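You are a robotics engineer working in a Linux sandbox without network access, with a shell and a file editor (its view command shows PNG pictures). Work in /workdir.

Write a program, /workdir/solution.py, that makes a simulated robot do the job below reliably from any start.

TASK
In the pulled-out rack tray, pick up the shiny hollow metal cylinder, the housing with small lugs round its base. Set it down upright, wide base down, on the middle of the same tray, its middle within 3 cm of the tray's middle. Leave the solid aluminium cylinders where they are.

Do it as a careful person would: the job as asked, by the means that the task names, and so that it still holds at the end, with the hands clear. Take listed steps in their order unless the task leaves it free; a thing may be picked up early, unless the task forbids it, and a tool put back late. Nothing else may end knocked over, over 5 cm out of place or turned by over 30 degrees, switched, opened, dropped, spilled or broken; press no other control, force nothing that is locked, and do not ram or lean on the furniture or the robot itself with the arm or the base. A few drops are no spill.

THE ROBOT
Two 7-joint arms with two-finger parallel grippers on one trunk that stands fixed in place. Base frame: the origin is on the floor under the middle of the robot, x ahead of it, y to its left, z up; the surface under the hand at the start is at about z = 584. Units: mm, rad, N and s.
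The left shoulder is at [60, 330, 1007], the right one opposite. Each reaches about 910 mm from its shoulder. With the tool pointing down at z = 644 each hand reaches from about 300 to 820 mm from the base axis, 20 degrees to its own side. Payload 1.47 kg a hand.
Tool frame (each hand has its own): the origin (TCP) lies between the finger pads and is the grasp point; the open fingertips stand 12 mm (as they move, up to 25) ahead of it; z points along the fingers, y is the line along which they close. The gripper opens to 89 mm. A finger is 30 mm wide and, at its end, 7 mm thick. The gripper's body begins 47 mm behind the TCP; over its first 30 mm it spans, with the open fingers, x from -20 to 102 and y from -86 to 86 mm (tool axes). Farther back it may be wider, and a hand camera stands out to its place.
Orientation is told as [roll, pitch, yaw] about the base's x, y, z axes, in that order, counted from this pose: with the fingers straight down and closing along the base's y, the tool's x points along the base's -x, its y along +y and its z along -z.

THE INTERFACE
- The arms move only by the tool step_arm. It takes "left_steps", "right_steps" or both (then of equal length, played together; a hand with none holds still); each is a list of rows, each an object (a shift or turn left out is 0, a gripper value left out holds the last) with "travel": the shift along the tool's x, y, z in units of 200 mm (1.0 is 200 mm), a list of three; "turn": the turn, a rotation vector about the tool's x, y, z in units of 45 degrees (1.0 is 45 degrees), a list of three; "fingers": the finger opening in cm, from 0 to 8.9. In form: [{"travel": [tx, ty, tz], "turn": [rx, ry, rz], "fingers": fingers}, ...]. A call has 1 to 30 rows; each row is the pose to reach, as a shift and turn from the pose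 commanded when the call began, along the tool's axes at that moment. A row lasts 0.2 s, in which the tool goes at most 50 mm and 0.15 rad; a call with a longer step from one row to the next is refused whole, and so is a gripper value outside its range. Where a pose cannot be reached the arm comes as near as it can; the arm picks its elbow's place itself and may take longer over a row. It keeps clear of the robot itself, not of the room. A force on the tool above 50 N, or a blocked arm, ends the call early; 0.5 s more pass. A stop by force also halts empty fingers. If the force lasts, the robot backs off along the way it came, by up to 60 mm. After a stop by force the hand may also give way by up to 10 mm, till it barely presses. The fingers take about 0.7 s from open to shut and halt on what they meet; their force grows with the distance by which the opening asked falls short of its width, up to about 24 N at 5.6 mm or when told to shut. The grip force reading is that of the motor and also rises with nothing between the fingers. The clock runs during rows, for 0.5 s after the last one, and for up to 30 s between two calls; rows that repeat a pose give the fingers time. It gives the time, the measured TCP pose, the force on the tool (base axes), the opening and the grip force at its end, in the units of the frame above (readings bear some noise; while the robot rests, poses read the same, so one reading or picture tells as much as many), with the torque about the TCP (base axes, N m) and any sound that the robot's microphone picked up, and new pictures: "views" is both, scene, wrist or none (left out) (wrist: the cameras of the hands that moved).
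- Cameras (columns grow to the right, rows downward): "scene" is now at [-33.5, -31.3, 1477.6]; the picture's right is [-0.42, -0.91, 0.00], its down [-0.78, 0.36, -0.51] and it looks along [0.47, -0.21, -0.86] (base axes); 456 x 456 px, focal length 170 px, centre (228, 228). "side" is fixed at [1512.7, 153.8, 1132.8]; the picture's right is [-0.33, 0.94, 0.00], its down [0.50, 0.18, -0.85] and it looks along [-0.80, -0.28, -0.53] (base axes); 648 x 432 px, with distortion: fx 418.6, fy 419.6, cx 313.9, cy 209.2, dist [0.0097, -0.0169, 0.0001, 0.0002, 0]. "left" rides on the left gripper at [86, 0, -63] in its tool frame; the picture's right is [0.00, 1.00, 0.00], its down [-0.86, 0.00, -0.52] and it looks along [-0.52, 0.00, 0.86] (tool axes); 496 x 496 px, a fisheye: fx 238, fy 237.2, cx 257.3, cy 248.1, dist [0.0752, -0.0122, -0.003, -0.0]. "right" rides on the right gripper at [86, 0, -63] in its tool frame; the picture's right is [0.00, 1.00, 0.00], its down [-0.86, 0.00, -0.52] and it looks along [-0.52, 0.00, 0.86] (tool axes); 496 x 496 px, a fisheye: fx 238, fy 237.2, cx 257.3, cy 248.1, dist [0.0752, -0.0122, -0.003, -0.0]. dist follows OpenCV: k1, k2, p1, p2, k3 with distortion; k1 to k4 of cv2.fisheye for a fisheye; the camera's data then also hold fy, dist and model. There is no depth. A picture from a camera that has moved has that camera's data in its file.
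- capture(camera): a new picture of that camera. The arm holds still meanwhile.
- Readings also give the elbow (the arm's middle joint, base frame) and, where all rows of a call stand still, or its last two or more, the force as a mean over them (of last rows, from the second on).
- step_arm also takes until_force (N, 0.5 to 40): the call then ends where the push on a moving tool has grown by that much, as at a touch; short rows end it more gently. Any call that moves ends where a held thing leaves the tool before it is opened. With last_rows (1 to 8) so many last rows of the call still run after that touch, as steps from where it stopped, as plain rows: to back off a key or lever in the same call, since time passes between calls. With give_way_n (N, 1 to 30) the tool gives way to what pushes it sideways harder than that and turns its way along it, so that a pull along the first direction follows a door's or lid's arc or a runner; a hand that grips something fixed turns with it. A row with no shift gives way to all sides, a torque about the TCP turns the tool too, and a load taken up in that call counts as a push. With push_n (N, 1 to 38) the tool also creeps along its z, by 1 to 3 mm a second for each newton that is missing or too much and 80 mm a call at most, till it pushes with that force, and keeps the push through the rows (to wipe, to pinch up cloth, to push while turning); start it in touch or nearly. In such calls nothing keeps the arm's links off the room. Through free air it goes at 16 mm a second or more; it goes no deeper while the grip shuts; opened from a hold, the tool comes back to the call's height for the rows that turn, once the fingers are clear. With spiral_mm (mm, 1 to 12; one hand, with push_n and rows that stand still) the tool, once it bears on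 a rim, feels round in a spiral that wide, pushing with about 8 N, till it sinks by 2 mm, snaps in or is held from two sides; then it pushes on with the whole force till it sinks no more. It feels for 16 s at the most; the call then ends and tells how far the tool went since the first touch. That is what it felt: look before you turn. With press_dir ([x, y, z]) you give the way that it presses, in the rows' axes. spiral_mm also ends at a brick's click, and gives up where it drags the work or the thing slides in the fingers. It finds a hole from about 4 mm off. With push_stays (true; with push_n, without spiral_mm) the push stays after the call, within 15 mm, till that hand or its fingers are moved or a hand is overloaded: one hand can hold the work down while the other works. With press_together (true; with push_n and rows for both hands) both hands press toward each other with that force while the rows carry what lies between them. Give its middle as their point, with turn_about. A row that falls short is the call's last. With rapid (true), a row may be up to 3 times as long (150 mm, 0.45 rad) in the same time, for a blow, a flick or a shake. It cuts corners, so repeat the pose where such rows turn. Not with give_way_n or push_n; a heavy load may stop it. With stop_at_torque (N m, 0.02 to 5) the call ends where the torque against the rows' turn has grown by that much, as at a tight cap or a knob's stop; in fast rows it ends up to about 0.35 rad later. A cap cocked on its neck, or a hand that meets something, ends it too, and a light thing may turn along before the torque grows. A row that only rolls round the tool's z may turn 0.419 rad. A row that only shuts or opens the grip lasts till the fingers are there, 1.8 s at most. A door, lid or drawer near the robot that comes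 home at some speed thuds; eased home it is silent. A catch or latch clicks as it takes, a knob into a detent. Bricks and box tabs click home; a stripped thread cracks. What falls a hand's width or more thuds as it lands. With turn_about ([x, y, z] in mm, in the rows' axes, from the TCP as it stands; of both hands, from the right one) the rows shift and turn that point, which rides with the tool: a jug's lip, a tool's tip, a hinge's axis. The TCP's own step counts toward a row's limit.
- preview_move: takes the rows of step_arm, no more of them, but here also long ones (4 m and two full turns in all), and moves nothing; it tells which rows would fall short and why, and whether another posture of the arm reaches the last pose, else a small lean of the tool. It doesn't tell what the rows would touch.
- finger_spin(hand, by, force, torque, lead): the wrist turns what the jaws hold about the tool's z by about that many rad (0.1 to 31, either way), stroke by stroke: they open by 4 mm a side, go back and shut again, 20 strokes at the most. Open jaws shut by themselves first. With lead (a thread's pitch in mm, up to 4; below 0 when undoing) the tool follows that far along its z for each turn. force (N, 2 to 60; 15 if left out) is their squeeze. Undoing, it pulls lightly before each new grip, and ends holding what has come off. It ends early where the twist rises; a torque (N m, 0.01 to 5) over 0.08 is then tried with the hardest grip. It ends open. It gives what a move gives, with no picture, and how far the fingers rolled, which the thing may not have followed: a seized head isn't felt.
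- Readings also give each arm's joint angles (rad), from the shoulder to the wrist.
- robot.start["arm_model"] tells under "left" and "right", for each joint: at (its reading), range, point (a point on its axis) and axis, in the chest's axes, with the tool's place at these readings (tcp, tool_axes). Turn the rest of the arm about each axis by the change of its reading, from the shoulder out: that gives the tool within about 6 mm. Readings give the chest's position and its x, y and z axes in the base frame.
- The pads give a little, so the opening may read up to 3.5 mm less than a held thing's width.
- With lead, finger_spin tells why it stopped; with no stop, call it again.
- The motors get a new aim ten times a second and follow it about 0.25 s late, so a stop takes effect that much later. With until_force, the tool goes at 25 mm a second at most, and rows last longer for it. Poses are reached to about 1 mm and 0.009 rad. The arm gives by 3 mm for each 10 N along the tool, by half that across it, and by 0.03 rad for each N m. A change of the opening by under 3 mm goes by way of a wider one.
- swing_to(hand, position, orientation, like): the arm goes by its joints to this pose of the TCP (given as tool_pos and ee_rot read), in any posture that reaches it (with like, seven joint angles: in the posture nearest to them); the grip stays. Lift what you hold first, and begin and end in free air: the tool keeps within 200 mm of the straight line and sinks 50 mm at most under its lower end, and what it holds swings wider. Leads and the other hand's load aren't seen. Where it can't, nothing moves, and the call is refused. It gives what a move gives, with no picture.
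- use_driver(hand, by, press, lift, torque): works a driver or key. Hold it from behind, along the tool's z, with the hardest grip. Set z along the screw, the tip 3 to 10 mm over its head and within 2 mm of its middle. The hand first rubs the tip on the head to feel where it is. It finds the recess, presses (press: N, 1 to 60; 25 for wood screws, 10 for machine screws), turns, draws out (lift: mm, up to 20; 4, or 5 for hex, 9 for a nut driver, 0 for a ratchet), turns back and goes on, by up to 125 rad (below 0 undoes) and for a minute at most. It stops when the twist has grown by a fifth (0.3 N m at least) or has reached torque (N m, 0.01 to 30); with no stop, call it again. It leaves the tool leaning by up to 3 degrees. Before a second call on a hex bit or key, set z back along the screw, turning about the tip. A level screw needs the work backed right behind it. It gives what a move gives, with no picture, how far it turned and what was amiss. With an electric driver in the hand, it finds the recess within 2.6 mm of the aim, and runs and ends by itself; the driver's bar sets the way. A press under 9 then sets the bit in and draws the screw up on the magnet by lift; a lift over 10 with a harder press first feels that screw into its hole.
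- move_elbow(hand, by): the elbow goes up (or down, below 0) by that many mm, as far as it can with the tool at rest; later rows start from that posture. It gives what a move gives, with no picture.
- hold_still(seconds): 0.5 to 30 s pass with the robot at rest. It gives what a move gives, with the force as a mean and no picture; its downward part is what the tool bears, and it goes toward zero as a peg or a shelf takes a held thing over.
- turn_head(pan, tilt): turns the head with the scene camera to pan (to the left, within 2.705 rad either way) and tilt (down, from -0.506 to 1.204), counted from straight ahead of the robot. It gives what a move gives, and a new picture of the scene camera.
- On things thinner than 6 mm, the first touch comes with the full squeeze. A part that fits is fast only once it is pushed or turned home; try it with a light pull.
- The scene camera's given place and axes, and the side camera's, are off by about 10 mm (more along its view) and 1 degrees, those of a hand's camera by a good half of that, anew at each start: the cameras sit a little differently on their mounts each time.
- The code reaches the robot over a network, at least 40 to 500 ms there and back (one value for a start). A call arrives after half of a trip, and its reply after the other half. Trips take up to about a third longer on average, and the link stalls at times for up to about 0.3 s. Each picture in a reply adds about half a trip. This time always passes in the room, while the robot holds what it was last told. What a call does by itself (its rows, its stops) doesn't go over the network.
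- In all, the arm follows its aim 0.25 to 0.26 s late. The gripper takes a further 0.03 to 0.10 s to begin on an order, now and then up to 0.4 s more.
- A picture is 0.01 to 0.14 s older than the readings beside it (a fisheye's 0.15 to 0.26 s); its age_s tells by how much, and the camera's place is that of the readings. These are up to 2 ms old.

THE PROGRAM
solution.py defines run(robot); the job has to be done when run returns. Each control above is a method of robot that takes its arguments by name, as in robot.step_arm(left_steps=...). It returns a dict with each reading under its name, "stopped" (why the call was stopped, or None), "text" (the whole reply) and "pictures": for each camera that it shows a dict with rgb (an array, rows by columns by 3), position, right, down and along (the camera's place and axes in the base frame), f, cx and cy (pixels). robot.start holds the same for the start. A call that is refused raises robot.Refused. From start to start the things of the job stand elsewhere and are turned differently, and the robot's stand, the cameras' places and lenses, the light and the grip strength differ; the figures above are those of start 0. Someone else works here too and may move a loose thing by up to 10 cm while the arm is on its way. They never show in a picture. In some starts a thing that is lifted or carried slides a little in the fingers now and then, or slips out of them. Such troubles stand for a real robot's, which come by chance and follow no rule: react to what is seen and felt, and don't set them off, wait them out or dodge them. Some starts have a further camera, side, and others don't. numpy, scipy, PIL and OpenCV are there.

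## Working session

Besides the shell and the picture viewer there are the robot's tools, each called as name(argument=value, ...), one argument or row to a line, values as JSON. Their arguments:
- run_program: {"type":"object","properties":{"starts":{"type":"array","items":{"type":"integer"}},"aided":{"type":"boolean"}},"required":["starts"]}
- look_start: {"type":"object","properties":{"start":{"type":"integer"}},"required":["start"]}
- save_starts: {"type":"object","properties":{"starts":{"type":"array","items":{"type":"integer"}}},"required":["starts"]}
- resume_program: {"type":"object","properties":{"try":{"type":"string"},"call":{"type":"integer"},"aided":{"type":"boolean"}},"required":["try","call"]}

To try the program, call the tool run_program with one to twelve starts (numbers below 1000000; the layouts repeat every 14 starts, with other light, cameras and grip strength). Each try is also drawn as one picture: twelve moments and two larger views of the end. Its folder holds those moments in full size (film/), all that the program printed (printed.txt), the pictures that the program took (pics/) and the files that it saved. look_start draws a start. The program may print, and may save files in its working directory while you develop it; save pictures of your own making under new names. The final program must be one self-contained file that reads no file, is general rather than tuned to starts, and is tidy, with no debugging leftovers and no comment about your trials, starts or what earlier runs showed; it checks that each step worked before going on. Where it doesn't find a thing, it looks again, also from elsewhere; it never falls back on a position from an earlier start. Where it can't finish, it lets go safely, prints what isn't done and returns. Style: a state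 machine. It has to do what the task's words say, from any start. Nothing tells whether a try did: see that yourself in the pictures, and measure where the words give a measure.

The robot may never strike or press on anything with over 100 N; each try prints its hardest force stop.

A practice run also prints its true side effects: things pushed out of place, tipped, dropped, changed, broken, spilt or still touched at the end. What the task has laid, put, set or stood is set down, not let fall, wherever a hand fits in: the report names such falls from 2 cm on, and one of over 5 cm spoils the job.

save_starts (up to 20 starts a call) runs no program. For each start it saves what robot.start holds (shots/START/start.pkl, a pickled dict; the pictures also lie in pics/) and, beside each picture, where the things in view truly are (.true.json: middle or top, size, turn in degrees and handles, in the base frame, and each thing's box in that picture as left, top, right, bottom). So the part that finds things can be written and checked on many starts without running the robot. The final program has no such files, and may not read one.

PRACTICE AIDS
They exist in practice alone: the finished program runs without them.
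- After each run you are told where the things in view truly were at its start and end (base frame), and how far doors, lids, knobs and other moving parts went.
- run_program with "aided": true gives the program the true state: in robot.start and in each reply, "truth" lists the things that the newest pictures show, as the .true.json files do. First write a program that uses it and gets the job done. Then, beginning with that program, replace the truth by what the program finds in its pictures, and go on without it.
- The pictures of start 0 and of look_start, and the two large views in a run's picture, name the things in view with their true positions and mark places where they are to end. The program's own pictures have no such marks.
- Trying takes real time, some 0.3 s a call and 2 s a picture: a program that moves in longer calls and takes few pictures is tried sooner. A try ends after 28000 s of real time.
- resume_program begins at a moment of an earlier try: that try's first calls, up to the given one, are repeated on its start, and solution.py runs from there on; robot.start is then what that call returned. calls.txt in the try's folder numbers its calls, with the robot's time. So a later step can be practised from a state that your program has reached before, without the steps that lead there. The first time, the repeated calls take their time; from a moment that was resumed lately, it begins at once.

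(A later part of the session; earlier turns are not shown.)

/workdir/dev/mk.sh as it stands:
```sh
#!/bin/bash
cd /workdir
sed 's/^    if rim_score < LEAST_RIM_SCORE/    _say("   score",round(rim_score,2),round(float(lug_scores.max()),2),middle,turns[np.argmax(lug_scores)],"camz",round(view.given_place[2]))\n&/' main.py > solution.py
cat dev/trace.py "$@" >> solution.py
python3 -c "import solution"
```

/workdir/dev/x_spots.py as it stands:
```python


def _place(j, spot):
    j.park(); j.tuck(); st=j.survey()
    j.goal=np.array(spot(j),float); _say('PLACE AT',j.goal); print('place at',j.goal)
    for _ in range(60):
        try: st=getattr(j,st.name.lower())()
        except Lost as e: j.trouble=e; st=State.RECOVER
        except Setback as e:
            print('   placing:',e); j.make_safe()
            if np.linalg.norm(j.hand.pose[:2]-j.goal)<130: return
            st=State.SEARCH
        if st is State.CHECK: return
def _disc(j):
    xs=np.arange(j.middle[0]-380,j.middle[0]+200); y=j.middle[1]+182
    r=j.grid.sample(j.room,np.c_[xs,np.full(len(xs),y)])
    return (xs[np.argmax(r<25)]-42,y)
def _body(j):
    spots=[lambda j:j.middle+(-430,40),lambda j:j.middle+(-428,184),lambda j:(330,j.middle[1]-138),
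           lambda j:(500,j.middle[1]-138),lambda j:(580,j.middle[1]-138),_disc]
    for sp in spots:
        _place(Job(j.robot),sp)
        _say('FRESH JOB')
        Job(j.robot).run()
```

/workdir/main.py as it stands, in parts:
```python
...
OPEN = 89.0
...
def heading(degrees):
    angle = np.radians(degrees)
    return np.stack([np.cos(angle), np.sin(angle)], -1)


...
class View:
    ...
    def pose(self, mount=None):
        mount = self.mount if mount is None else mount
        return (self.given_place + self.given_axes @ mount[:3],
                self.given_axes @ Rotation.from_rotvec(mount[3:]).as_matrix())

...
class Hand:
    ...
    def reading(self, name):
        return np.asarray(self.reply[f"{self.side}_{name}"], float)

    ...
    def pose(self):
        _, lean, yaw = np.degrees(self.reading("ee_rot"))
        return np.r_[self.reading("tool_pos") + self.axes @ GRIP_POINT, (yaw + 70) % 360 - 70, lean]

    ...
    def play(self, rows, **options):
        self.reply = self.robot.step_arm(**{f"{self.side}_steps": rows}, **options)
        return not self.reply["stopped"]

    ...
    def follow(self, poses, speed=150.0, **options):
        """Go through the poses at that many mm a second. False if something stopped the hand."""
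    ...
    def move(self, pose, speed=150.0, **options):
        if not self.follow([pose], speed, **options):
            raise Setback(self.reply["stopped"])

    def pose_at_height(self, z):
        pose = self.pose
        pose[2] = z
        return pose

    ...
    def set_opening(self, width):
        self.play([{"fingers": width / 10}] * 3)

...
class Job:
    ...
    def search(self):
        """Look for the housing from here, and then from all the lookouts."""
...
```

View /workdir/runs/009_start0/film.png

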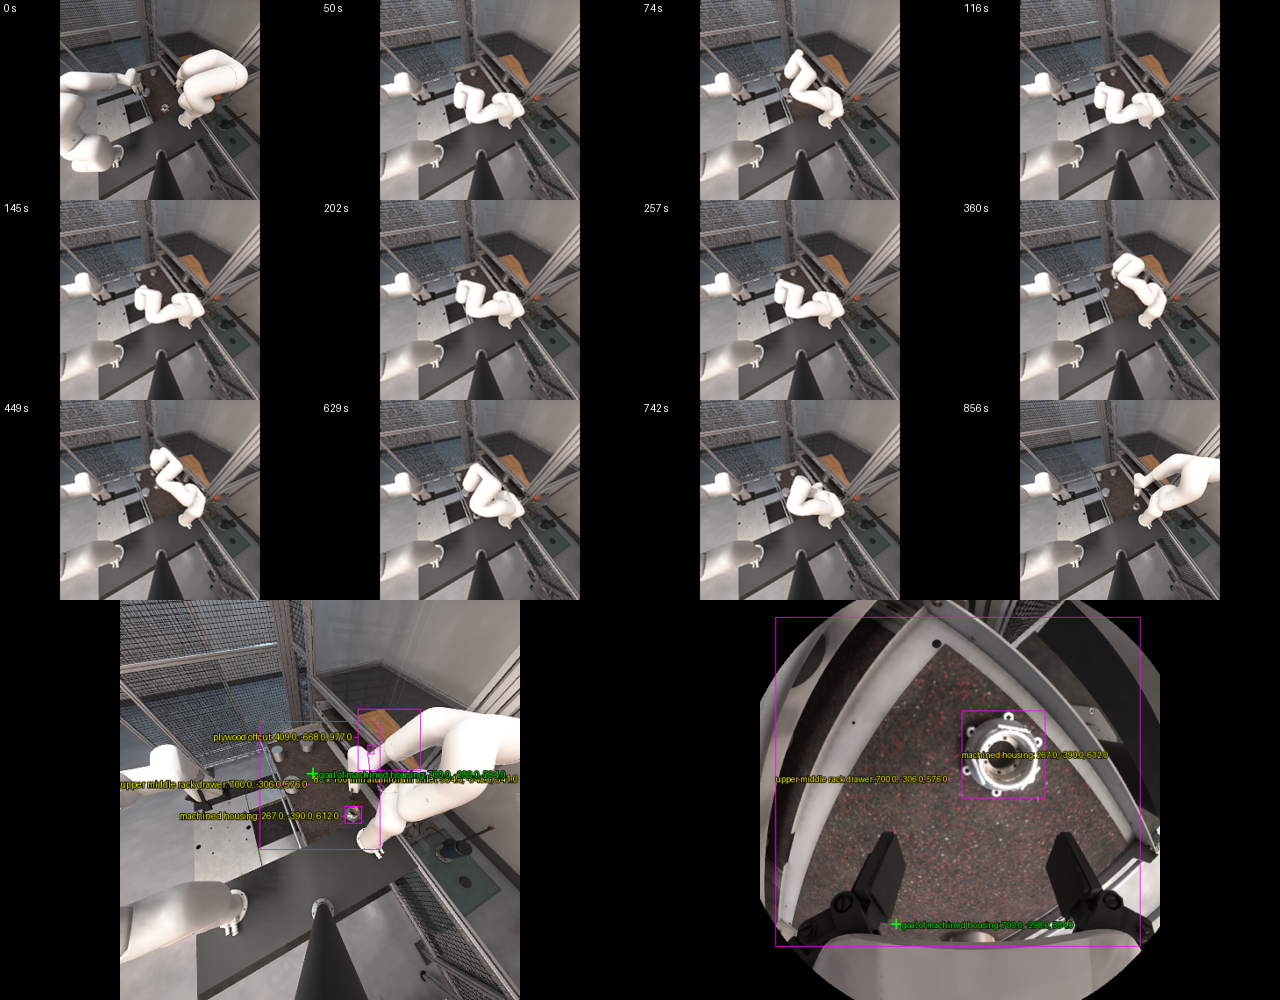

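```bash
cd /workdir; cat > dev/grips.py <<'EOF'
import re,sys,numpy as np
def grips(f,turn):
    st=None;cur=None;out=[]
    for l in open(f'runs/{f}/trace.txt'):
        if l[0]!=' ':
            st=l.split()[0]
            m=re.search(r'lug_turn=np.float64\(([\d.]+)',l)
            if st=='GRIP' and m:
                lt=float(m.group(1)); turn=lt+60*round((turn-lt)/60)
            continue
        m=re.search(r'^\s+(\S+) (\d+) (\S*) \[([^\]]*)\] F (\[[^\]]*\]) open (\S+) (\S+) q .* elb \[[^\]]*\] ?(.*)',l)
        if not m: continue
        t=float(m.group(1));p=np.array(m.group(4).split(),float);o=float(m.group(6));F=eval(m.group(5))
        if st=='GRIP' and 60<o<80: cur=dict(t=t,yaw=p[3],rel=round((p[3]-turn)%360),open=[o],ff=float(m.group(7)),z=p[2],fz=F[2],lean=p[4])
        elif cur:
            if o<60 or o>80 or 'left the tool' in m.group(8):
                turn+=p[3]-cur['yaw']
                print(f,'rel',cur['rel'],'z',cur['z'],'lean',cur['lean'],'Fz',cur['fz'],'ff',cur['ff'],'held %.0fs'%(t-cur['t']),'SLIP '+st if o<80 else 'ok',cur['open']);cur=None
            else: cur['open'].append(o)
if __name__=='__main__':
    for a in sys.argv[1:]:
        f,t=a.split(':');grips(f,float(t))
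EOF
python3 dev/grips.py 005_start5:99 005_start10:-23 005_start7:10 008_start0:148 009_start0:148 008_start11:-79 009_start11:-79
```

```text
005_start5 rel 270 z 633.2 lean 14.8 Fz 1.9 ff 20.0 held 12s SLIP CARRY [74.2, 74.1]
005_start5 rel 270 z 633.6 lean 15.1 Fz 4.7 ff 19.4 held 2s SLIP LIFT [74.2]
005_start5 rel 270 z 633.3 lean 15.0 Fz 5.5 ff 19.9 held 8s SLIP CARRY [74.4, 73.9]
005_start5 rel 270 z 633.3 lean 15.2 Fz 0.6 ff 19.4 held 3s SLIP LIFT [73.9]
005_start5 rel 270 z 632.8 lean 14.7 Fz -0.1 ff 20.1 held 1s SLIP LIFT [74.3]
005_start5 rel 270 z 633.1 lean 15.0 Fz -0.9 ff 19.1 held 14s ok [74.3, 74.3, 74.3, 74.0, 74.0]
005_start10 rel 150 z 634.2 lean 14.8 Fz 3.5 ff 27.8 held 7s SLIP CARRY [73.3, 73.3]
005_start10 rel 150 z 635.0 lean 15.3 Fz 0.6 ff 28.3 held 6s SLIP CARRY [72.7, 72.7]
005_start10 rel 150 z 633.1 lean 14.8 Fz 0.7 ff 27.5 held 8s SLIP CARRY [73.4, 73.4]
005_start10 rel 150 z 634.1 lean 14.9 Fz -0.5 ff 27.9 held 13s ok [73.2, 73.2, 73.2, 73.2, 73.2]
005_start7 rel 30 z 633.5 lean 15.2 Fz 3.6 ff 27.4 held 28s ok [73.5, 73.1, 73.1, 73.1, 73.1, 73.1]
008_start0 rel 270 z 632.5 lean 14.9 Fz 1.2 ff 23.5 held 13s ok [74.6, 74.6, 74.6, 74.4, 74.4]
008_start0 rel 270 z 633.6 lean 14.8 Fz 1.9 ff 23.9 held 30s ok [74.4, 74.4, 74.4, 74.4, 74.4, 74.4]
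008_start0 rel 270 z 634.5 lean 15.0 Fz 3.5 ff 23.7 held 31s ok [74.2, 74.2, 74.2, 74.2, 74.2, 74.2]
008_start0 rel 270 z 632.6 lean 15.0 Fz 2.3 ff 23.9 held 32s ok [74.9, 74.9, 74.9, 74.9, 74.9, 74.2]
008_start0 rel 270 z 633.7 lean 14.7 Fz 0.8 ff 24.1 held 28s ok [74.5, 74.5, 74.5, 74.5, 74.2, 74.2]
008_start0 rel 270 z 631.4 lean 14.9 Fz 3.2 ff 24.1 held 29s ok [75.5, 75.5, 75.5, 75.5, 75.5, 75.5]
008_start0 rel 270 z 632.6 lean 15.1 Fz 0.6 ff 23.7 held 22s ok [74.4, 74.4, 74.4, 74.4, 74.4]
008_start0 rel 270 z 631.6 lean 14.8 Fz 0.6 ff 24.1 held 21s ok [75.0, 75.0, 75.0, 74.8, 74.8]
008_start0 rel 270 z 633.9 lean 14.8 Fz 0.8 ff 23.7 held 19s ok [73.9, 73.9, 73.9, 73.9, 73.9]
008_start0 rel 270 z 631.9 lean 14.8 Fz -1.7 ff 24.1 held 19s ok [74.6, 74.6, 74.6, 74.6, 74.6]
008_start0 rel 270 z 633.5 lean 14.7 Fz 2.9 ff 23.9 held 28s ok [74.3, 74.3, 74.3, 74.3, 73.8, 73.8]
008_start0 rel 270 z 634.1 lean 14.6 Fz 2.2 ff 23.7 held 26s ok [74.1, 74.1, 74.1, 74.1, 74.1, 74.1]
009_start0 rel 270 z 632.4 lean 14.9 Fz 3.8 ff 23.6 held 22s ok [74.8, 74.8, 74.8, 74.8, 74.5]
009_start0 rel 270 z 633.3 lean 15.0 Fz 1.5 ff 23.9 held 4s SLIP CARRY [74.4, 74.4]
009_start0 rel 270 z 633.0 lean 14.6 Fz 0.4 ff 23.9 held 4s SLIP CARRY [74.4, 74.4]
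009_start0 rel 270 z 633.5 lean 15.1 Fz 6.1 ff 23.9 held 4s SLIP CARRY [74.4, 74.4]
009_start0 rel 270 z 631.6 lean 15.0 Fz 2.4 ff 23.8 held 4s SLIP CARRY [74.8, 74.8]
009_start0 rel 270 z 632.5 lean 15.1 Fz 2.6 ff 23.4 held 4s SLIP CARRY [74.9, 74.6]
009_start0 rel 270 z 633.8 lean 15.0 Fz 2.1 ff 23.8 held 4s SLIP CARRY [74.1, 74.1]
009_start0 rel 270 z 633.3 lean 15.0 Fz 1.7 ff 23.8 held 4s SLIP CARRY [74.2, 74.2]
009_start0 rel 210 z 632.6 lean 15.0 Fz -0.4 ff 23.2 held 25s ok [73.9, 73.6, 73.3, 70.2, 69.6, 69.6]
009_start0 rel 210 z 632.2 lean 15.1 Fz 0.3 ff 24.1 held 14s ok [74.1, 74.1, 74.1, 74.1, 73.3, 73.3]
009_start0 rel 150 z 635.8 lean 14.6 Fz 1.7 ff 24.2 held 2s SLIP LIFT [72.9]
009_start0 rel 210 z 633.7 lean 15.2 Fz 3.1 ff 23.9 held 11s ok [73.8, 71.1, 71.1, 69.9, 69.9]
009_start0 rel 210 z 633.8 lean 15.1 Fz 2.9 ff 23.7 held 6s SLIP CARRY [73.6, 73.1]
009_start0 rel 210 z 634.3 lean 14.8 Fz 1.5 ff 23.7 held 5s SLIP CARRY [73.1, 73.0]
009_start0 rel 210 z 631.6 lean 15.0 Fz 1.0 ff 23.7 held 25s ok [73.9, 73.5, 73.5, 73.5, 73.5]
009_start0 rel 270 z 633.2 lean 14.9 Fz -0.4 ff 23.5 held 32s ok [74.4, 74.4, 74.4, 74.4, 74.4, 74.4]
009_start0 rel 270 z 631.5 lean 15.1 Fz 0.7 ff 23.3 held 30s ok [75.0, 75.0, 75.0, 75.0, 75.0, 75.0]
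009_start0 rel 330 z 633.4 lean 14.7 Fz 7.3 ff 23.7 held 2s SLIP LIFT [73.6]
008_start11 rel 150 z 633.2 lean 14.9 Fz 4.5 ff 27.9 held 17s ok [73.9, 73.9, 73.9, 73.9, 73.9]
008_start11 rel 150 z 634.3 lean 18.0 Fz 3.4 ff 28.0 held 31s ok [73.2, 73.2, 73.2, 73.2, 73.2, 73.2]
008_start11 rel 150 z 632.6 lean 14.8 Fz 0.9 ff 27.6 held 32s ok [74.0, 74.0, 74.0, 74.0, 74.0, 74.0]
008_start11 rel 150 z 634.4 lean 17.9 Fz 1.5 ff 27.8 held 33s ok [73.6, 73.6, 73.6, 73.6, 73.6, 73.6]
008_start11 rel 150 z 633.6 lean 14.8 Fz -0.4 ff 27.8 held 35s ok [73.5, 73.5, 73.5, 73.5, 73.5, 73.5, 73.5, 73.5]
008_start11 rel 150 z 632.5 lean 17.7 Fz 2.4 ff 27.6 held 33s ok [73.9, 73.9, 73.9, 73.9, 73.9, 73.9]
008_start11 rel 150 z 634.8 lean 15.0 Fz 1.9 ff 27.6 held 27s ok [73.3, 73.3, 73.3, 73.3, 73.3, 73.3]
008_start11 rel 150 z 634.1 lean 18.6 Fz 5.6 ff 27.9 held 26s ok [73.5, 73.5, 73.5, 73.5, 73.5, 73.5]
008_start11 rel 150 z 632.5 lean 14.8 Fz 0.9 ff 27.8 held 22s ok [74.0, 74.0, 74.0, 74.0, 74.0]
008_start11 rel 150 z 633.3 lean 18.8 Fz -0.5 ff 28.1 held 23s ok [74.3, 74.3, 74.3, 74.3, 74.3]
008_start11 rel 150 z 634.3 lean 15.1 Fz -0.4 ff 28.2 held 34s ok [73.5, 73.5, 73.5, 73.5, 73.5, 73.5]
009_start11 rel 150 z 632.9 lean 14.9 Fz 3.3 ff 27.4 held 17s ok [73.9, 73.9, 73.9, 73.9, 73.9]
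009_start11 rel 150 z 634.1 lean 18.4 Fz 3.4 ff 27.7 held 15s ok [73.5, 73.5, 73.3, 73.3, 73.3, 73.1]
009_start11 rel 150 z 633.5 lean 18.6 Fz 4.6 ff 27.4 held 32s ok [73.9, 73.9, 73.9, 73.5, 73.5, 73.5]
009_start11 rel 150 z 634.3 lean 18.3 Fz 0.6 ff 27.5 held 13s ok [73.8, 73.8, 73.8, 73.8, 73.8]
009_start11 rel 90 z 634.0 lean 18.3 Fz 0.9 ff 28.3 held 7s ok [73.6, 73.6, 74.1, 74.1]
009_start11 rel 150 z 633.5 lean 18.3 Fz 1.2 ff 28.0 held 13s ok [73.8, 73.8, 73.8, 73.8, 73.8]
009_start11 rel 150 z 632.3 lean 14.7 Fz -0.5 ff 27.8 held 33s ok [74.1, 74.1, 74.1, 74.1, 74.1, 74.1]
009_start11 rel 210 z 633.7 lean 18.0 Fz -0.4 ff 27.7 held 33s ok [73.8, 73.8, 73.8, 73.8, 73.8, 73.8]
009_start11 rel 210 z 632.8 lean 15.4 Fz 0.1 ff 28.0 held 31s ok [74.1, 74.1, 74.1, 74.1, 74.1, 74.1]
009_start11 rel 270 z 632.3 lean 17.8 Fz 1.9 ff 28.3 held 31s ok [74.5, 74.5, 74.5, 74.5, 74.5, 74.5]
009_start11 rel 270 z 632.8 lean 18.6 Fz -0.8 ff 27.9 held 14s ok [74.3, 74.3, 74.3, 74.3, 74.3]
```

```bash
cd /workdir; sed '/^def _body/,$d' dev/x_spots.py > dev/x_probe.py; cat >> dev/x_probe.py <<'EOF'
def _true(j):
    r=j.robot.capture(camera="right")
    for o in r['truth']:
        if 'housing' in o['name']: return o
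def _body(j):
    _place(j,lambda j:(520,j.middle[1]+20))
    h=j.hand; out=open('probe.txt','w')
    o=_true(j); print(o,file=out)
    turn=[v for k,v in o.items() if 'turn' in k][0]
    y0=turn+30*np.ceil((10-turn)/30)
    for yaw in y0+30*np.arange(6):
        xy=np.array(_true(j)['middle'][:2])
        h.move([*xy,584+90,yaw,0],100)
        row=[]
        for z in (64,62,60,58,56,54,52,50,48,46):
            h.move([*xy,584+z,yaw,0],40); h.set_opening(0)
            row.append('%.1f:%.1f(%.0f)'%(h.pose[2]-584,h.reading('opening'),-h.load)); h.set_opening(OPEN)
        print('rel',round((yaw-turn)%360),' '.join(row),file=out,flush=True)
        h.move([*xy,584+100,yaw,0],100)
        print('    ',_true(j),file=out,flush=True)
EOF
dev/mk.sh dev/x_probe.py
```

```text
(no output)
```

run_program(
  starts=[0],
  aided=true,
)

```text
start 0: the program crashed; ended at 64 s after 32 calls; force stops 0; side effects: none; picture: runs/010_start0/film.png
truly, at the start (base frame, mm): machined housing middle [312.0, -247.0, 612.0], turned 148.0 degrees; upper middle rack tray top [700.0, -298.0, 584.0], turned 180.0 degrees; 89 x 160 mm aluminium billet middle [504.0, -640.0, 841.0], turned -160.0 degrees; 120 x 57 mm aluminium disc middle [646.0, -104.0, 612.0], turned -175.0 degrees; plywood offcut middle [409.0, -668.0, 977.0], turned 180.0 degrees; upper middle rack drawer middle [700.0, -306.0, 576.0], slid to 527.0 (shut 0.0, open 527.0)
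truly, at the end (base frame, mm): machined housing middle [519.0, -277.0, 612.0], turned 143.0 degrees; upper middle rack tray top [700.0, -298.0, 584.0], turned 180.0 degrees; upper middle rack drawer middle [700.0, -306.0, 576.0], slid to 527.0 (shut 0.0, open 527.0); 120 x 57 mm aluminium disc middle [646.0, -104.0, 612.0], turned -175.0 degrees; 89 x 160 mm aluminium billet middle [504.0, -640.0, 841.0], turned -160.0 degrees; upper middle drawer runner middle [700.0, -604.0, 563.0], slid to 263.5 (shut 0.0, open 266.0); plywood offcut middle [409.0, -668.0, 977.0], turned 180.0 degrees
truly, parts that move: upper middle rack drawer slides from 0 (shut) to 527 (open) mm: 527 at the start, 527 to 527 on the way, 527 at the end; upper middle drawer runner slides from 0 (shut) to 266 (open) mm: 263.5 at the start, 263.5 to 263.5 on the way, 263.5 at the end
place at [ 520.  -276.5]
Traceback (most recent call last):
  File "solution.py", line 731, in run
    try: _body(j)
         ~~~~~^^^
  File "solution.py", line 765, in _body
    turn=[v for k,v in o.items() if 'turn' in k][0]
         ~~~~~~~~~~~~~~~~~~~~~~~~~~~~~~~~~~~~~~~^^^
IndexError: list index out of range
```

```bash
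cd /workdir; cut -c1-200 runs/010_start0/probe.txt
```

```text
{'name': 'machined housing', 'centre': [519.0, -277.0, 612.0], 'size': [117.0, 103.0, 56.0], 'yaw': 143.0, 'tilt': 0, 'foot_top_z': [584.0, 640.0]}
```

```bash
cd /workdir; sed -i "s/turn=\[v for.*/turn=o['yaw']/; s/\['middle'\]/['centre']/" dev/x_probe.py; dev/mk.sh dev/x_probe.py
```

```text
(no output)
```

run_program(
  starts=[0],
  aided=true,
)

```text
start 0: the program ran to its end; ended at 390 s after 231 calls; force stops 1, the hardest at 50 N; side effects: none; picture: runs/011_start0/film.png
truly, at the start (base frame, mm): machined housing middle [312.0, -247.0, 612.0], turned 148.0 degrees; upper middle rack tray top [700.0, -298.0, 584.0], turned 180.0 degrees; 89 x 160 mm aluminium billet middle [504.0, -640.0, 841.0], turned -160.0 degrees; 120 x 57 mm aluminium disc middle [646.0, -104.0, 612.0], turned -175.0 degrees; plywood offcut middle [409.0, -668.0, 977.0], turned 180.0 degrees; upper middle rack drawer middle [700.0, -306.0, 576.0], slid to 527.0 (shut 0.0, open 527.0)
truly, at the end (base frame, mm): machined housing middle [583.0, -362.0, 612.0], turned 146.0 degrees; upper middle rack tray top [700.0, -299.0, 584.0], turned 180.0 degrees; upper middle rack drawer middle [700.0, -307.0, 576.0], slid to 526.2 (shut 0.0, open 527.0); 120 x 57 mm aluminium disc middle [646.0, -105.0, 612.0], turned -175.0 degrees; upper middle drawer runner middle [700.0, -604.0, 563.0], slid to 263.1 (shut 0.0, open 266.0); 89 x 160 mm aluminium billet middle [504.0, -640.0, 841.0], turned -160.0 degrees; 114 x 57 mm aluminium disc middle [1006.0, -364.0, 612.0], turned -70.0 degrees; plywood offcut middle [409.0, -668.0, 977.0], turned 180.0 degrees
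truly, parts that move: upper middle rack drawer slides from 0 (shut) to 527 (open) mm: 527 at the start, 526.2 to 527 on the way, 526.2 at the end; upper middle drawer runner slides from 0 (shut) to 266 (open) mm: 263.5 at the start, 263.1 to 263.5 on the way, 263.1 at the end
place at [ 520.  -276.5]
```

```bash
cd /workdir; cut -c1-200 runs/011_start0/probe.txt
```

```text
{'name': 'machined housing', 'centre': [520.0, -276.0, 612.0], 'size': [117.0, 103.0, 56.0], 'yaw': 143.0, 'tilt': 0, 'foot_top_z': [584.0, 640.0]}
rel 240 69.0:0.0(14) 55.2:12.7(0) 60.4:11.8(1) 57.1:12.1(0) 56.1:12.1(1) 54.4:12.3(1) 53.4:12.4(2) 50.2:16.2(-0) 48.6:17.7(0) 46.4:19.5(2)
     {'name': 'machined housing', 'centre': [532.0, -305.0, 612.0], 'size': [117.0, 103.0, 56.0], 'yaw': 140.0, 'tilt': 0, 'foot_top_z': [584.0, 640.0]}
rel 270 69.2:0.0(12) 57.9:11.1(1) 61.3:11.3(1) 58.2:11.8(0) 55.8:12.1(1) 53.5:12.3(0) 53.4:12.3(3) 49.5:16.2(2) 48.9:16.3(2) 47.6:17.7(3)
     {'name': 'machined housing', 'centre': [557.0, -324.0, 612.0], 'size': [117.0, 103.0, 56.0], 'yaw': 132.0, 'tilt': 0, 'foot_top_z': [584.0, 640.0]}
rel 300 69.6:0.0(7) 57.8:11.4(0) 59.5:11.5(0) 57.4:12.1(1) 55.5:12.1(0) 54.4:12.1(0) 53.4:12.0(4) 50.0:15.9(1) 48.0:17.2(1) 47.1:18.2(2)
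     {'name': 'machined housing', 'centre': [589.0, -327.0, 612.0], 'size': [117.0, 103.0, 56.0], 'yaw': 137.0, 'tilt': 0, 'foot_top_z': [584.0, 640.0]}
rel 330 62.7:0.0(-0) 62.4:0.0(2) 61.2:69.9(2) 58.9:70.5(4) 56.2:71.3(2) 54.4:71.8(2) 51.7:72.6(1) 50.7:73.0(1) 49.3:73.3(6) 44.6:74.6(0)
     {'name': 'machined housing', 'centre': [594.0, -338.0, 612.0], 'size': [117.0, 103.0, 56.0], 'yaw': 147.0, 'tilt': 0, 'foot_top_z': [584.0, 640.0]}
rel 0 63.9:0.0(0) 61.8:0.1(1) 69.6:0.2(-1) 58.0:70.8(3) 55.6:71.3(-1) 54.7:71.4(-0) 52.8:72.4(7) 49.6:73.3(1) 48.5:73.1(-0) 45.9:74.0(0)
     {'name': 'machined housing', 'centre': [586.0, -332.0, 612.0], 'size': [117.0, 103.0, 56.0], 'yaw': 154.0, 'tilt': 0, 'foot_top_z': [584.0, 640.0]}
rel 30 69.1:0.1(12) 60.8:11.4(10) 56.2:12.2(2) 58.3:11.8(2) 55.9:12.5(1) 54.1:12.6(-1) 53.4:13.1(2) 49.5:16.8(1) 48.5:18.1(1) 46.9:19.2(2)
     {'name': 'machined housing', 'centre': [583.0, -362.0, 612.0], 'size': [117.0, 103.0, 56.0], 'yaw': 146.0, 'tilt': 0, 'foot_top_z': [584.0, 640.0]}
```

```bash
cd /workdir; sed '/^def _body/,$d' dev/x_probe.py > dev/x_hold.py; cat >> dev/x_hold.py <<'EOF'
def _margin(j,xy,z,yaw,lean,pre=OPEN):
    h=j.hand
    h.move([*xy,584+90,yaw,lean],100); h.set_opening(pre)
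    h.move([*xy,584+z,yaw,lean],60); h.set_opening(0)
    w=float(h.reading('opening')); txt='z%.1f w%.1f Fz%.0f:'%(h.pose[2]-584,w,-h.load)
    h.follow([h.pose_at_height(584+z+6)],30)
    still={"travel":[0,0,0]}
    h.play([still]*4); txt+=' [%.0f,%.1f]'%(h.reading('finger_force'),h.load)
    for d in np.arange(4.5,-0.6,-0.5):
        if h.load<3: break
        h.play([{**still,"fingers":0}]+[{**still,"fingers":(w-d)/10}]*5)
        txt+=' %.1f%s'%(h.reading('finger_force'),'' if h.load>3 else '!(d=%.1f,%.1f)'%(d,h.load))
    h.follow([h.pose_at_height(584+z+1)],30); h.set_opening(pre); h.move([*xy,584+90,yaw,lean],100)
    return txt
def _body(j):
    _place(j,lambda j:(520,j.middle[1]+20))
    h=j.hand; out=open('probe.txt','w')
    for z,lean,step in ((48,15,15),(48,0,30),(53,15,30)):
        for yaw in np.arange(15,190,step):
            o=_true(j)
            t=_margin(j,np.array(o['centre'][:2]),z,yaw,lean)
            print('lean',lean,'rel',round((yaw-o['yaw'])%360),t,file=out,flush=True)
EOF
dev/mk.sh dev/x_hold.py
```

```text
(no output)
```

run_program(
  starts=[0,5],
  aided=true,
)

```text
start 0: the program ran to its end; ended at 498 s after 309 calls; force stops 0; side effects: none; picture: runs/012_start0/film.png
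truly, at the start (base frame, mm): machined housing middle [312.0, -247.0, 612.0], turned 148.0 degrees; upper middle rack tray top [700.0, -298.0, 584.0], turned 180.0 degrees; 89 x 160 mm aluminium billet middle [504.0, -640.0, 841.0], turned -160.0 degrees; 120 x 57 mm aluminium disc middle [646.0, -104.0, 612.0], turned -175.0 degrees; plywood offcut middle [409.0, -668.0, 977.0], turned 180.0 degrees; upper middle rack drawer middle [700.0, -306.0, 576.0], slid to 527.0 (shut 0.0, open 527.0)
truly, at the end (base frame, mm): machined housing middle [528.0, -287.0, 612.0], turned 145.0 degrees; upper middle rack tray top [700.0, -298.0, 584.0], turned 180.0 degrees; upper middle rack drawer middle [700.0, -306.0, 576.0], slid to 526.8 (shut 0.0, open 527.0); 120 x 57 mm aluminium disc middle [646.0, -104.0, 612.0], turned -175.0 degrees; upper middle drawer runner middle [700.0, -604.0, 563.0], slid to 263.4 (shut 0.0, open 266.0); 89 x 160 mm aluminium billet middle [504.0, -640.0, 841.0], turned -160.0 degrees
truly, parts that move: upper middle rack drawer slides from 0 (shut) to 527 (open) mm: 527 at the start, 526.8 to 527 on the way, 526.8 at the end; upper middle drawer runner slides from 0 (shut) to 266 (open) mm: 263.5 at the start, 263.4 to 263.5 on the way, 263.4 at the end
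place at [ 520.  -276.8]

start 5: the program ran to its end; ended at 488 s after 313 calls; force stops 0; side effects: none; picture: runs/012_start5/film.png
truly, at the start (base frame, mm): machined housing middle [333.0, -270.0, 612.0], turned 99.0 degrees; upper middle rack tray top [750.0, -298.0, 584.0], turned 180.0 degrees; 89 x 160 mm aluminium billet middle [554.0, -640.0, 841.0], turned -160.0 degrees; plywood offcut middle [459.0, -668.0, 977.0], turned 180.0 degrees; 120 x 57 mm aluminium disc middle [750.0, -148.0, 612.0], turned -175.0 degrees
truly, at the end (base frame, mm): machined housing middle [526.0, -286.0, 612.0], turned 145.0 degrees; upper middle rack tray top [750.0, -299.0, 584.0], turned 180.0 degrees; upper middle rack drawer middle [750.0, -306.0, 576.0], slid to 526.7 (shut 0.0, open 527.0); 120 x 57 mm aluminium disc middle [750.0, -149.0, 612.0], turned -175.0 degrees; 89 x 160 mm aluminium billet middle [554.0, -640.0, 841.0], turned -160.0 degrees; upper middle drawer runner middle [750.0, -604.0, 563.0], slid to 263.4 (shut 0.0, open 266.0)
truly, parts that move: upper middle rack drawer slides from 0 (shut) to 527 (open) mm: 527 at the start, 526.7 to 527 on the way, 526.7 at the end; upper middle drawer runner slides from 0 (shut) to 266 (open) mm: 263.5 at the start, 263.4 to 263.5 on the way, 263.4 at the end
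place at [ 520.  -274.5]
```

```bash
cd /workdir; cut -c1-200 runs/012_start0/probe.txt; echo; cut -c1-200 runs/012_start5/probe.txt
```

```text
lean 15 rel 233 z48.1 w74.2 Fz2: [24,5.4] 13.4 13.8 10.5 6.6!(d=3.0,2.5)
lean 15 rel 249 z48.2 w74.7 Fz4: [24,5.2] 23.7 11.6!(d=4.0,2.9)
lean 15 rel 265 z48.3 w74.3 Fz2: [19,2.9]
lean 15 rel 276 z47.5 w74.4 Fz0: [21,4.5] 13.9 8.6!(d=4.0,2.4)
lean 15 rel 294 z48.0 w74.8 Fz1: [24,5.3] 23.9 11.4!(d=4.0,2.3)
lean 15 rel 309 z46.3 w74.8 Fz0: [23,4.5] 11.2 8.8 4.8!(d=3.5,0.5)
lean 15 rel 321 z49.3 w74.1 Fz1: [21,1.5]
lean 15 rel 339 z49.1 w74.9 Fz0: [24,5.2] 12.1 9.7 9.8!(d=3.5,2.9)
lean 15 rel 354 z49.0 w74.3 Fz-0: [20,3.7] 12.2!(d=4.5,2.9)
lean 15 rel 6 z48.3 w74.1 Fz3: [21,4.8] 14.0 11.7 9.6 6.7!(d=3.0,2.4)
lean 15 rel 24 z47.5 w74.7 Fz1: [24,4.3] 23.5 11.5!(d=4.0,2.6)
lean 15 rel 40 z47.2 w74.9 Fz0: [24,3.8] 10.0 7.3 4.8!(d=3.5,2.6)
lean 0 rel 231 z48.0 w74.5 Fz-0: [23,-0.3]
lean 0 rel 266 z46.7 w74.9 Fz1: [24,4.9] 23.7 3.2!(d=4.0,0.8)
lean 0 rel 293 z48.1 w74.8 Fz0: [24,3.9] 23.7 11.6!(d=4.0,0.8)
lean 0 rel 323 z49.1 w73.7 Fz2: [24,2.9]
lean 0 rel 356 z48.9 w74.3 Fz-0: [24,4.5] 23.3 11.9!(d=4.0,-1.4)
lean 0 rel 25 z48.3 w74.8 Fz0: [24,4.6] 11.1!(d=4.5,-0.6)
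lean 15 rel 235 z53.6 w72.2 Fz0: [24,4.6] 23.7 14.5!(d=4.0,2.7)
lean 15 rel 265 z52.2 w73.1 Fz0: [24,0.1]
lean 15 rel 291 z51.8 w73.9 Fz0: [24,3.9] 9.4!(d=4.5,0.8)
lean 15 rel 320 z54.2 w72.6 Fz5: [21,0.4]
lean 15 rel 352 z52.6 w72.7 Fz0: [23,3.7] 13.8 14.6 11.8 9.5 1.5!(d=2.5,0.5)
lean 15 rel 21 z54.6 w72.7 Fz-0: [24,4.7] 23.8 12.1!(d=4.0,2.8)

lean 15 rel 233 z48.4 w73.7 Fz0: [19,3.7] 12.2 12.3 9.8 6.7!(d=3.0,2.1)
lean 15 rel 249 z48.2 w74.7 Fz-0: [20,4.9] 9.1!(d=4.5,2.2)
lean 15 rel 265 z48.0 w74.4 Fz2: [16,2.3]
lean 15 rel 277 z48.6 w73.7 Fz5: [18,3.7] 11.4 12.0 9.9 7.9!(d=3.0,1.5)
lean 15 rel 294 z48.9 w74.5 Fz1: [20,4.8] 9.7!(d=4.5,1.4)
lean 15 rel 309 z49.4 w74.4 Fz0: [18,4.0] 9.4 7.5!(d=4.0,2.1)
lean 15 rel 321 z47.8 w74.2 Fz1: [17,5.3] 11.6 7.1!(d=4.0,1.5)
lean 15 rel 339 z49.0 w74.5 Fz0: [20,4.4] 19.5 10.2!(d=4.0,2.4)
lean 15 rel 354 z48.2 w74.5 Fz2: [17,2.8]
lean 15 rel 6 z48.1 w74.4 Fz1: [16,3.0] 9.2 7.9 4.2!(d=3.5,-0.1)
lean 15 rel 24 z47.8 w74.7 Fz1: [19,4.4] 19.6 8.7!(d=4.0,1.4)
lean 15 rel 41 z47.5 w74.6 Fz2: [20,3.3] 8.0 5.5!(d=4.0,-0.2)
lean 0 rel 231 z48.7 w73.8 Fz3: [20,0.3]
lean 0 rel 266 z48.2 w74.3 Fz2: [17,3.0] 12.4 10.2 8.2 6.1 3.9!(d=2.5,2.5)
lean 0 rel 294 z48.2 w74.7 Fz-0: [20,4.2] 9.8!(d=4.5,2.9)
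lean 0 rel 324 z48.1 w73.9 Fz-0: [18,4.2] 12.0 8.9 5.5!(d=3.5,0.7)
lean 0 rel 357 z48.3 w74.3 Fz0: [18,3.2] 11.6 8.6!(d=4.0,-0.2)
lean 0 rel 25 z47.9 w74.8 Fz-0: [20,4.7] 9.5!(d=4.5,2.4)
lean 15 rel 236 z52.5 w72.9 Fz-0: [20,4.0] 9.2 8.0 6.1!(d=3.5,0.3)
lean 15 rel 266 z53.9 w72.8 Fz-0: [17,2.7]
lean 15 rel 293 z53.4 w73.5 Fz2: [19,5.9] 9.5!(d=4.5,-0.7)
lean 15 rel 324 z53.7 w72.3 Fz1: [19,4.1] 11.7 12.2 9.5 7.6!(d=3.0,2.4)
lean 15 rel 354 z53.4 w72.7 Fz0: [17,6.1] 11.8 10.1 7.4!(d=3.5,2.7)
lean 15 rel 21 z53.2 w73.3 Fz1: [20,4.1] 10.0!(d=4.5,1.6)
```

```bash
cd /workdir; sed '/^def _body/,$d' dev/x_probe.py > dev/x_lib.py; cat >> dev/x_lib.py <<'EOF'
def _trial(j,z,rel,lean,side=0,ease=None,near=60,lift=30):
    h=j.hand; o=_true(j); pre=36 if side else OPEN
    yaw=o['yaw']+rel; yaw+=22.5*round((near-yaw)/22.5)
    xy=np.array(o['centre'][:2])+side*31*heading(yaw+90)
    h.move([*xy,584+95,yaw,lean],100); h.set_opening(pre)
    h.move([*xy,584+z,yaw,lean],60); h.set_opening(0)
    w=float(h.reading('opening')); z0=h.pose[2]
    txt='side %d lean %d rel %4.1f z%.1f w%.1f Fz%3.0f:'%(side,lean,rel,z0-584,w,-h.load)
    still={"travel":[0,0,0]}
    if ease: h.play([{**still,"fingers":(w-ease)/10}]*4)
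    def note():
        t=_true(j)
        return '  sank %4.1f tilt %2d w%.1f f%.0f;'%(h.pose[2]-z0-(t['centre'][2]-612),t['tilt'],h.reading('opening'),h.reading('finger_force'))
    ok=h.follow([h.pose_at_height(584+z+lift)],40); txt+=note()
    home=np.array([520,j.middle[1]+10])+side*31*heading(yaw+90)
    if ok:
        ok=h.follow([[*(home+d),584+z+lift,yaw+a,lean] for d,a in (((80,-20),40),((-80,0),-30),((0,0),0))],100); txt+=note()
    if ok: h.follow([h.pose_at_height(584+z)],20,until_force=4)
    else: h.follow([h.pose_at_height(584+100)],100); txt+=' DROP'
    h.set_opening(pre); h.move(h.pose_at_height(584+100),100)
    return txt
def _trials(j,cases):
    _place(j,lambda j:(520,j.middle[1]+10))
    out=open('probe.txt','w')
    for c in cases: print(_trial(j,**c),file=out,flush=True)
EOF
cat > dev/x_h2.py <<'EOF'
def _body(j):
    _trials(j,[dict(z=z,lean=lean,side=side,rel=rel) for z,lean,side in ((48,15,0),(45,15,0),(44,0,0),(53,0,1),(55,15,1)) for rel in (0,4,7.5,11.25,15,18.5)])
EOF
dev/mk.sh dev/x_lib.py dev/x_h2.py
```

```text
(no output)
```

run_program(
  starts=[0],
  aided=true,
)

```text
start 0: the program ran to its end; ended at 645 s after 382 calls; force stops 0; side effects: none; picture: runs/013_start0/film.png
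truly, at the start (base frame, mm): machined housing middle [312.0, -247.0, 612.0], turned 148.0 degrees; upper middle rack tray top [700.0, -298.0, 584.0], turned 180.0 degrees; 89 x 160 mm aluminium billet middle [504.0, -640.0, 841.0], turned -160.0 degrees; 120 x 57 mm aluminium disc middle [646.0, -104.0, 612.0], turned -175.0 degrees; plywood offcut middle [409.0, -668.0, 977.0], turned 180.0 degrees; upper middle rack drawer middle [700.0, -306.0, 576.0], slid to 527.0 (shut 0.0, open 527.0)
truly, at the end (base frame, mm): machined housing middle [518.0, -288.0, 612.0], turned 120.0 degrees; upper middle rack tray top [700.0, -298.0, 584.0], turned 180.0 degrees; 120 x 57 mm aluminium disc middle [646.0, -104.0, 612.0], turned -175.0 degrees; upper middle rack drawer middle [700.0, -306.0, 576.0], slid to 526.9 (shut 0.0, open 527.0); 89 x 160 mm aluminium billet middle [504.0, -640.0, 841.0], turned -160.0 degrees; upper middle drawer runner middle [700.0, -604.0, 563.0], slid to 263.5 (shut 0.0, open 266.0)
truly, parts that move: upper middle rack drawer slides from 0 (shut) to 527 (open) mm: 527 at the start, 526.9 to 527 on the way, 526.9 at the end; upper middle drawer runner slides from 0 (shut) to 266 (open) mm: 263.5 at the start, 263.5 to 263.5 on the way, 263.5 at the end
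place at [ 520.  -286.7]
```

```bash
cd /workdir; cut -c1-200 runs/013_start0/probe.txt
```

```text
side 0 lean 15 rel  0.0 z48.1 w74.8 Fz  4:  sank  0.0 tilt  0 w74.8 f24;  sank  0.4 tilt  0 w74.8 f23;
side 0 lean 15 rel  4.0 z48.9 w74.3 Fz  0:  sank 30.3 tilt  0 w0.1 f19; DROP
side 0 lean 15 rel  7.5 z48.0 w74.6 Fz  0:  sank  1.9 tilt  1 w73.3 f23;  sank  1.5 tilt  2 w73.3 f23;
side 0 lean 15 rel 11.2 z46.9 w74.2 Fz  0:  sank  3.5 tilt 14 w73.9 f23;  sank 33.3 tilt  0 w35.6 f3; DROP
side 0 lean 15 rel 15.0 z49.1 w73.8 Fz  3:  sank  1.1 tilt  1 w73.3 f22;  sank  0.7 tilt  1 w73.3 f23;
side 0 lean 15 rel 18.5 z48.7 w74.5 Fz  3:  sank 33.3 tilt  0 w0.0 f20; DROP
side 0 lean 15 rel  0.0 z44.3 w76.1 Fz  1:  sank  0.3 tilt  1 w76.1 f23;  sank -0.2 tilt  0 w76.1 f23;
side 0 lean 15 rel  4.0 z44.7 w75.5 Fz -1:  sank -0.1 tilt  1 w75.5 f23;  sank  0.9 tilt  2 w75.2 f23;
side 0 lean 15 rel  7.5 z46.0 w74.8 Fz  4:  sank  1.4 tilt  1 w74.1 f23;  sank  1.3 tilt  2 w74.1 f22;
side 0 lean 15 rel 11.2 z46.0 w74.5 Fz  4:  sank  0.6 tilt  8 w74.5 f24;  sank  0.9 tilt  8 w74.5 f24;
side 0 lean 15 rel 15.0 z45.8 w74.7 Fz  2:  sank -0.3 tilt  1 w74.7 f24;  sank -0.7 tilt  1 w74.7 f24;
side 0 lean 15 rel 18.5 z45.2 w75.4 Fz  5:  sank  0.3 tilt  0 w75.4 f24;  sank  0.4 tilt  1 w75.4 f23;
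side 0 lean 0 rel  0.0 z43.5 w76.1 Fz  6:  sank  0.0 tilt  0 w76.1 f24;  sank  0.5 tilt  0 w76.1 f24;
side 0 lean 0 rel  4.0 z45.2 w75.2 Fz  0:  sank  0.4 tilt  0 w75.2 f24;  sank  1.4 tilt  0 w75.0 f23;
side 0 lean 0 rel  7.5 z43.7 w75.1 Fz  0:  sank  0.2 tilt  0 w75.1 f24;  sank  0.0 tilt  0 w75.1 f24;
side 0 lean 0 rel 11.2 z44.2 w74.5 Fz -1:  sank -0.6 tilt  0 w74.5 f24;  sank -0.3 tilt  1 w74.5 f24;
side 0 lean 0 rel 15.0 z45.8 w75.2 Fz  0:  sank  3.9 tilt  0 w73.2 f24;  sank  3.8 tilt  1 w72.7 f24;
side 0 lean 0 rel 18.5 z43.6 w75.5 Fz  1:  sank -0.4 tilt  0 w75.5 f24;  sank  0.1 tilt  0 w75.5 f24;
side 1 lean 0 rel  0.0 z53.5 w12.6 Fz  4:  sank  0.8 tilt  0 w12.6 f24;  sank -0.2 tilt  0 w12.6 f24;
side 1 lean 0 rel  4.0 z52.0 w14.7 Fz  0:  sank  2.7 tilt  4 w13.5 f24;  sank  2.3 tilt  4 w13.5 f24;
side 1 lean 0 rel  7.5 z53.6 w11.7 Fz  1:  sank -0.3 tilt  0 w11.7 f24;  sank  0.4 tilt  0 w11.7 f24;
side 1 lean 0 rel 11.2 z53.5 w12.0 Fz  3:  sank  0.7 tilt  1 w12.0 f24;  sank  0.0 tilt  0 w12.0 f24;
side 1 lean 0 rel 15.0 z53.6 w12.1 Fz  4:  sank  0.3 tilt  0 w12.1 f24;  sank  0.3 tilt  0 w12.1 f24;
side 1 lean 0 rel 18.5 z54.6 w12.4 Fz  0:  sank  0.3 tilt  0 w12.4 f24;  sank -0.2 tilt  0 w12.4 f24;
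side 1 lean 15 rel  0.0 z54.2 w13.5 Fz  2:  sank -0.8 tilt  1 w13.5 f24;  sank -0.4 tilt  1 w13.5 f24;
side 1 lean 15 rel  4.0 z53.5 w13.7 Fz  0:  sank -1.2 tilt  2 w13.7 f24;  sank -1.0 tilt  2 w13.7 f24;
side 1 lean 15 rel  7.5 z55.0 w13.3 Fz  0:  sank -0.3 tilt  1 w13.3 f24;  sank -0.5 tilt  6 w11.2 f23;
side 1 lean 15 rel 11.2 z54.2 w13.3 Fz  1:  sank  0.8 tilt  1 w12.7 f24;  sank  0.7 tilt  1 w12.7 f24;
side 1 lean 15 rel 15.0 z55.3 w13.0 Fz  3:  sank  0.2 tilt  1 w13.0 f24;  sank -0.1 tilt  1 w13.0 f25;
side 1 lean 15 rel 18.5 z54.1 w13.6 Fz  0:  sank -0.1 tilt  0 w13.6 f24;  sank -0.6 tilt  1 w13.6 f24;
```

```bash
cd /workdir; cat > dev/x_h2.py <<'EOF'
def _body(j):
    _trials(j,[dict(z=z,lean=lean,side=side,rel=rel,ease=3.9) for z,lean,side in ((45,15,0),(43,15,0),(41,15,0),(42.5,0,0),(53,0,1),(56,0,1),(54,15,1),(52,15,1),(57,15,-1)) for rel in (0,4,7.5,11.25,15,18.5)])
EOF
dev/mk.sh dev/x_lib.py dev/x_h2.py
```

```text
(no output)
```

run_program(
  starts=[0],
  aided=true,
)

```text
start 0: the program ran to its end; ended at 1149 s after 710 calls; force stops 0; side effects: none; picture: runs/014_start0/film.png
truly, at the start (base frame, mm): machined housing middle [312.0, -247.0, 612.0], turned 148.0 degrees; upper middle rack tray top [700.0, -298.0, 584.0], turned 180.0 degrees; 89 x 160 mm aluminium billet middle [504.0, -640.0, 841.0], turned -160.0 degrees; 120 x 57 mm aluminium disc middle [646.0, -104.0, 612.0], turned -175.0 degrees; plywood offcut middle [409.0, -668.0, 977.0], turned 180.0 degrees; upper middle rack drawer middle [700.0, -306.0, 576.0], slid to 527.0 (shut 0.0, open 527.0)
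truly, at the end (base frame, mm): machined housing middle [522.0, -291.0, 612.0], turned 113.0 degrees; upper middle rack tray top [700.0, -299.0, 584.0], turned 180.0 degrees; upper middle rack drawer middle [700.0, -306.0, 576.0], slid to 526.7 (shut 0.0, open 527.0); 120 x 57 mm aluminium disc middle [646.0, -105.0, 612.0], turned -175.0 degrees; upper middle drawer runner middle [700.0, -604.0, 563.0], slid to 263.3 (shut 0.0, open 266.0); 89 x 160 mm aluminium billet middle [504.0, -640.0, 841.0], turned -160.0 degrees; plywood offcut middle [409.0, -668.0, 977.0], turned 180.0 degrees
truly, parts that move: upper middle rack drawer slides from 0 (shut) to 527 (open) mm: 527 at the start, 526.7 to 527 on the way, 526.7 at the end; upper middle drawer runner slides from 0 (shut) to 266 (open) mm: 263.5 at the start, 263.3 to 263.5 on the way, 263.3 at the end
place at [ 520.  -286.9]
```

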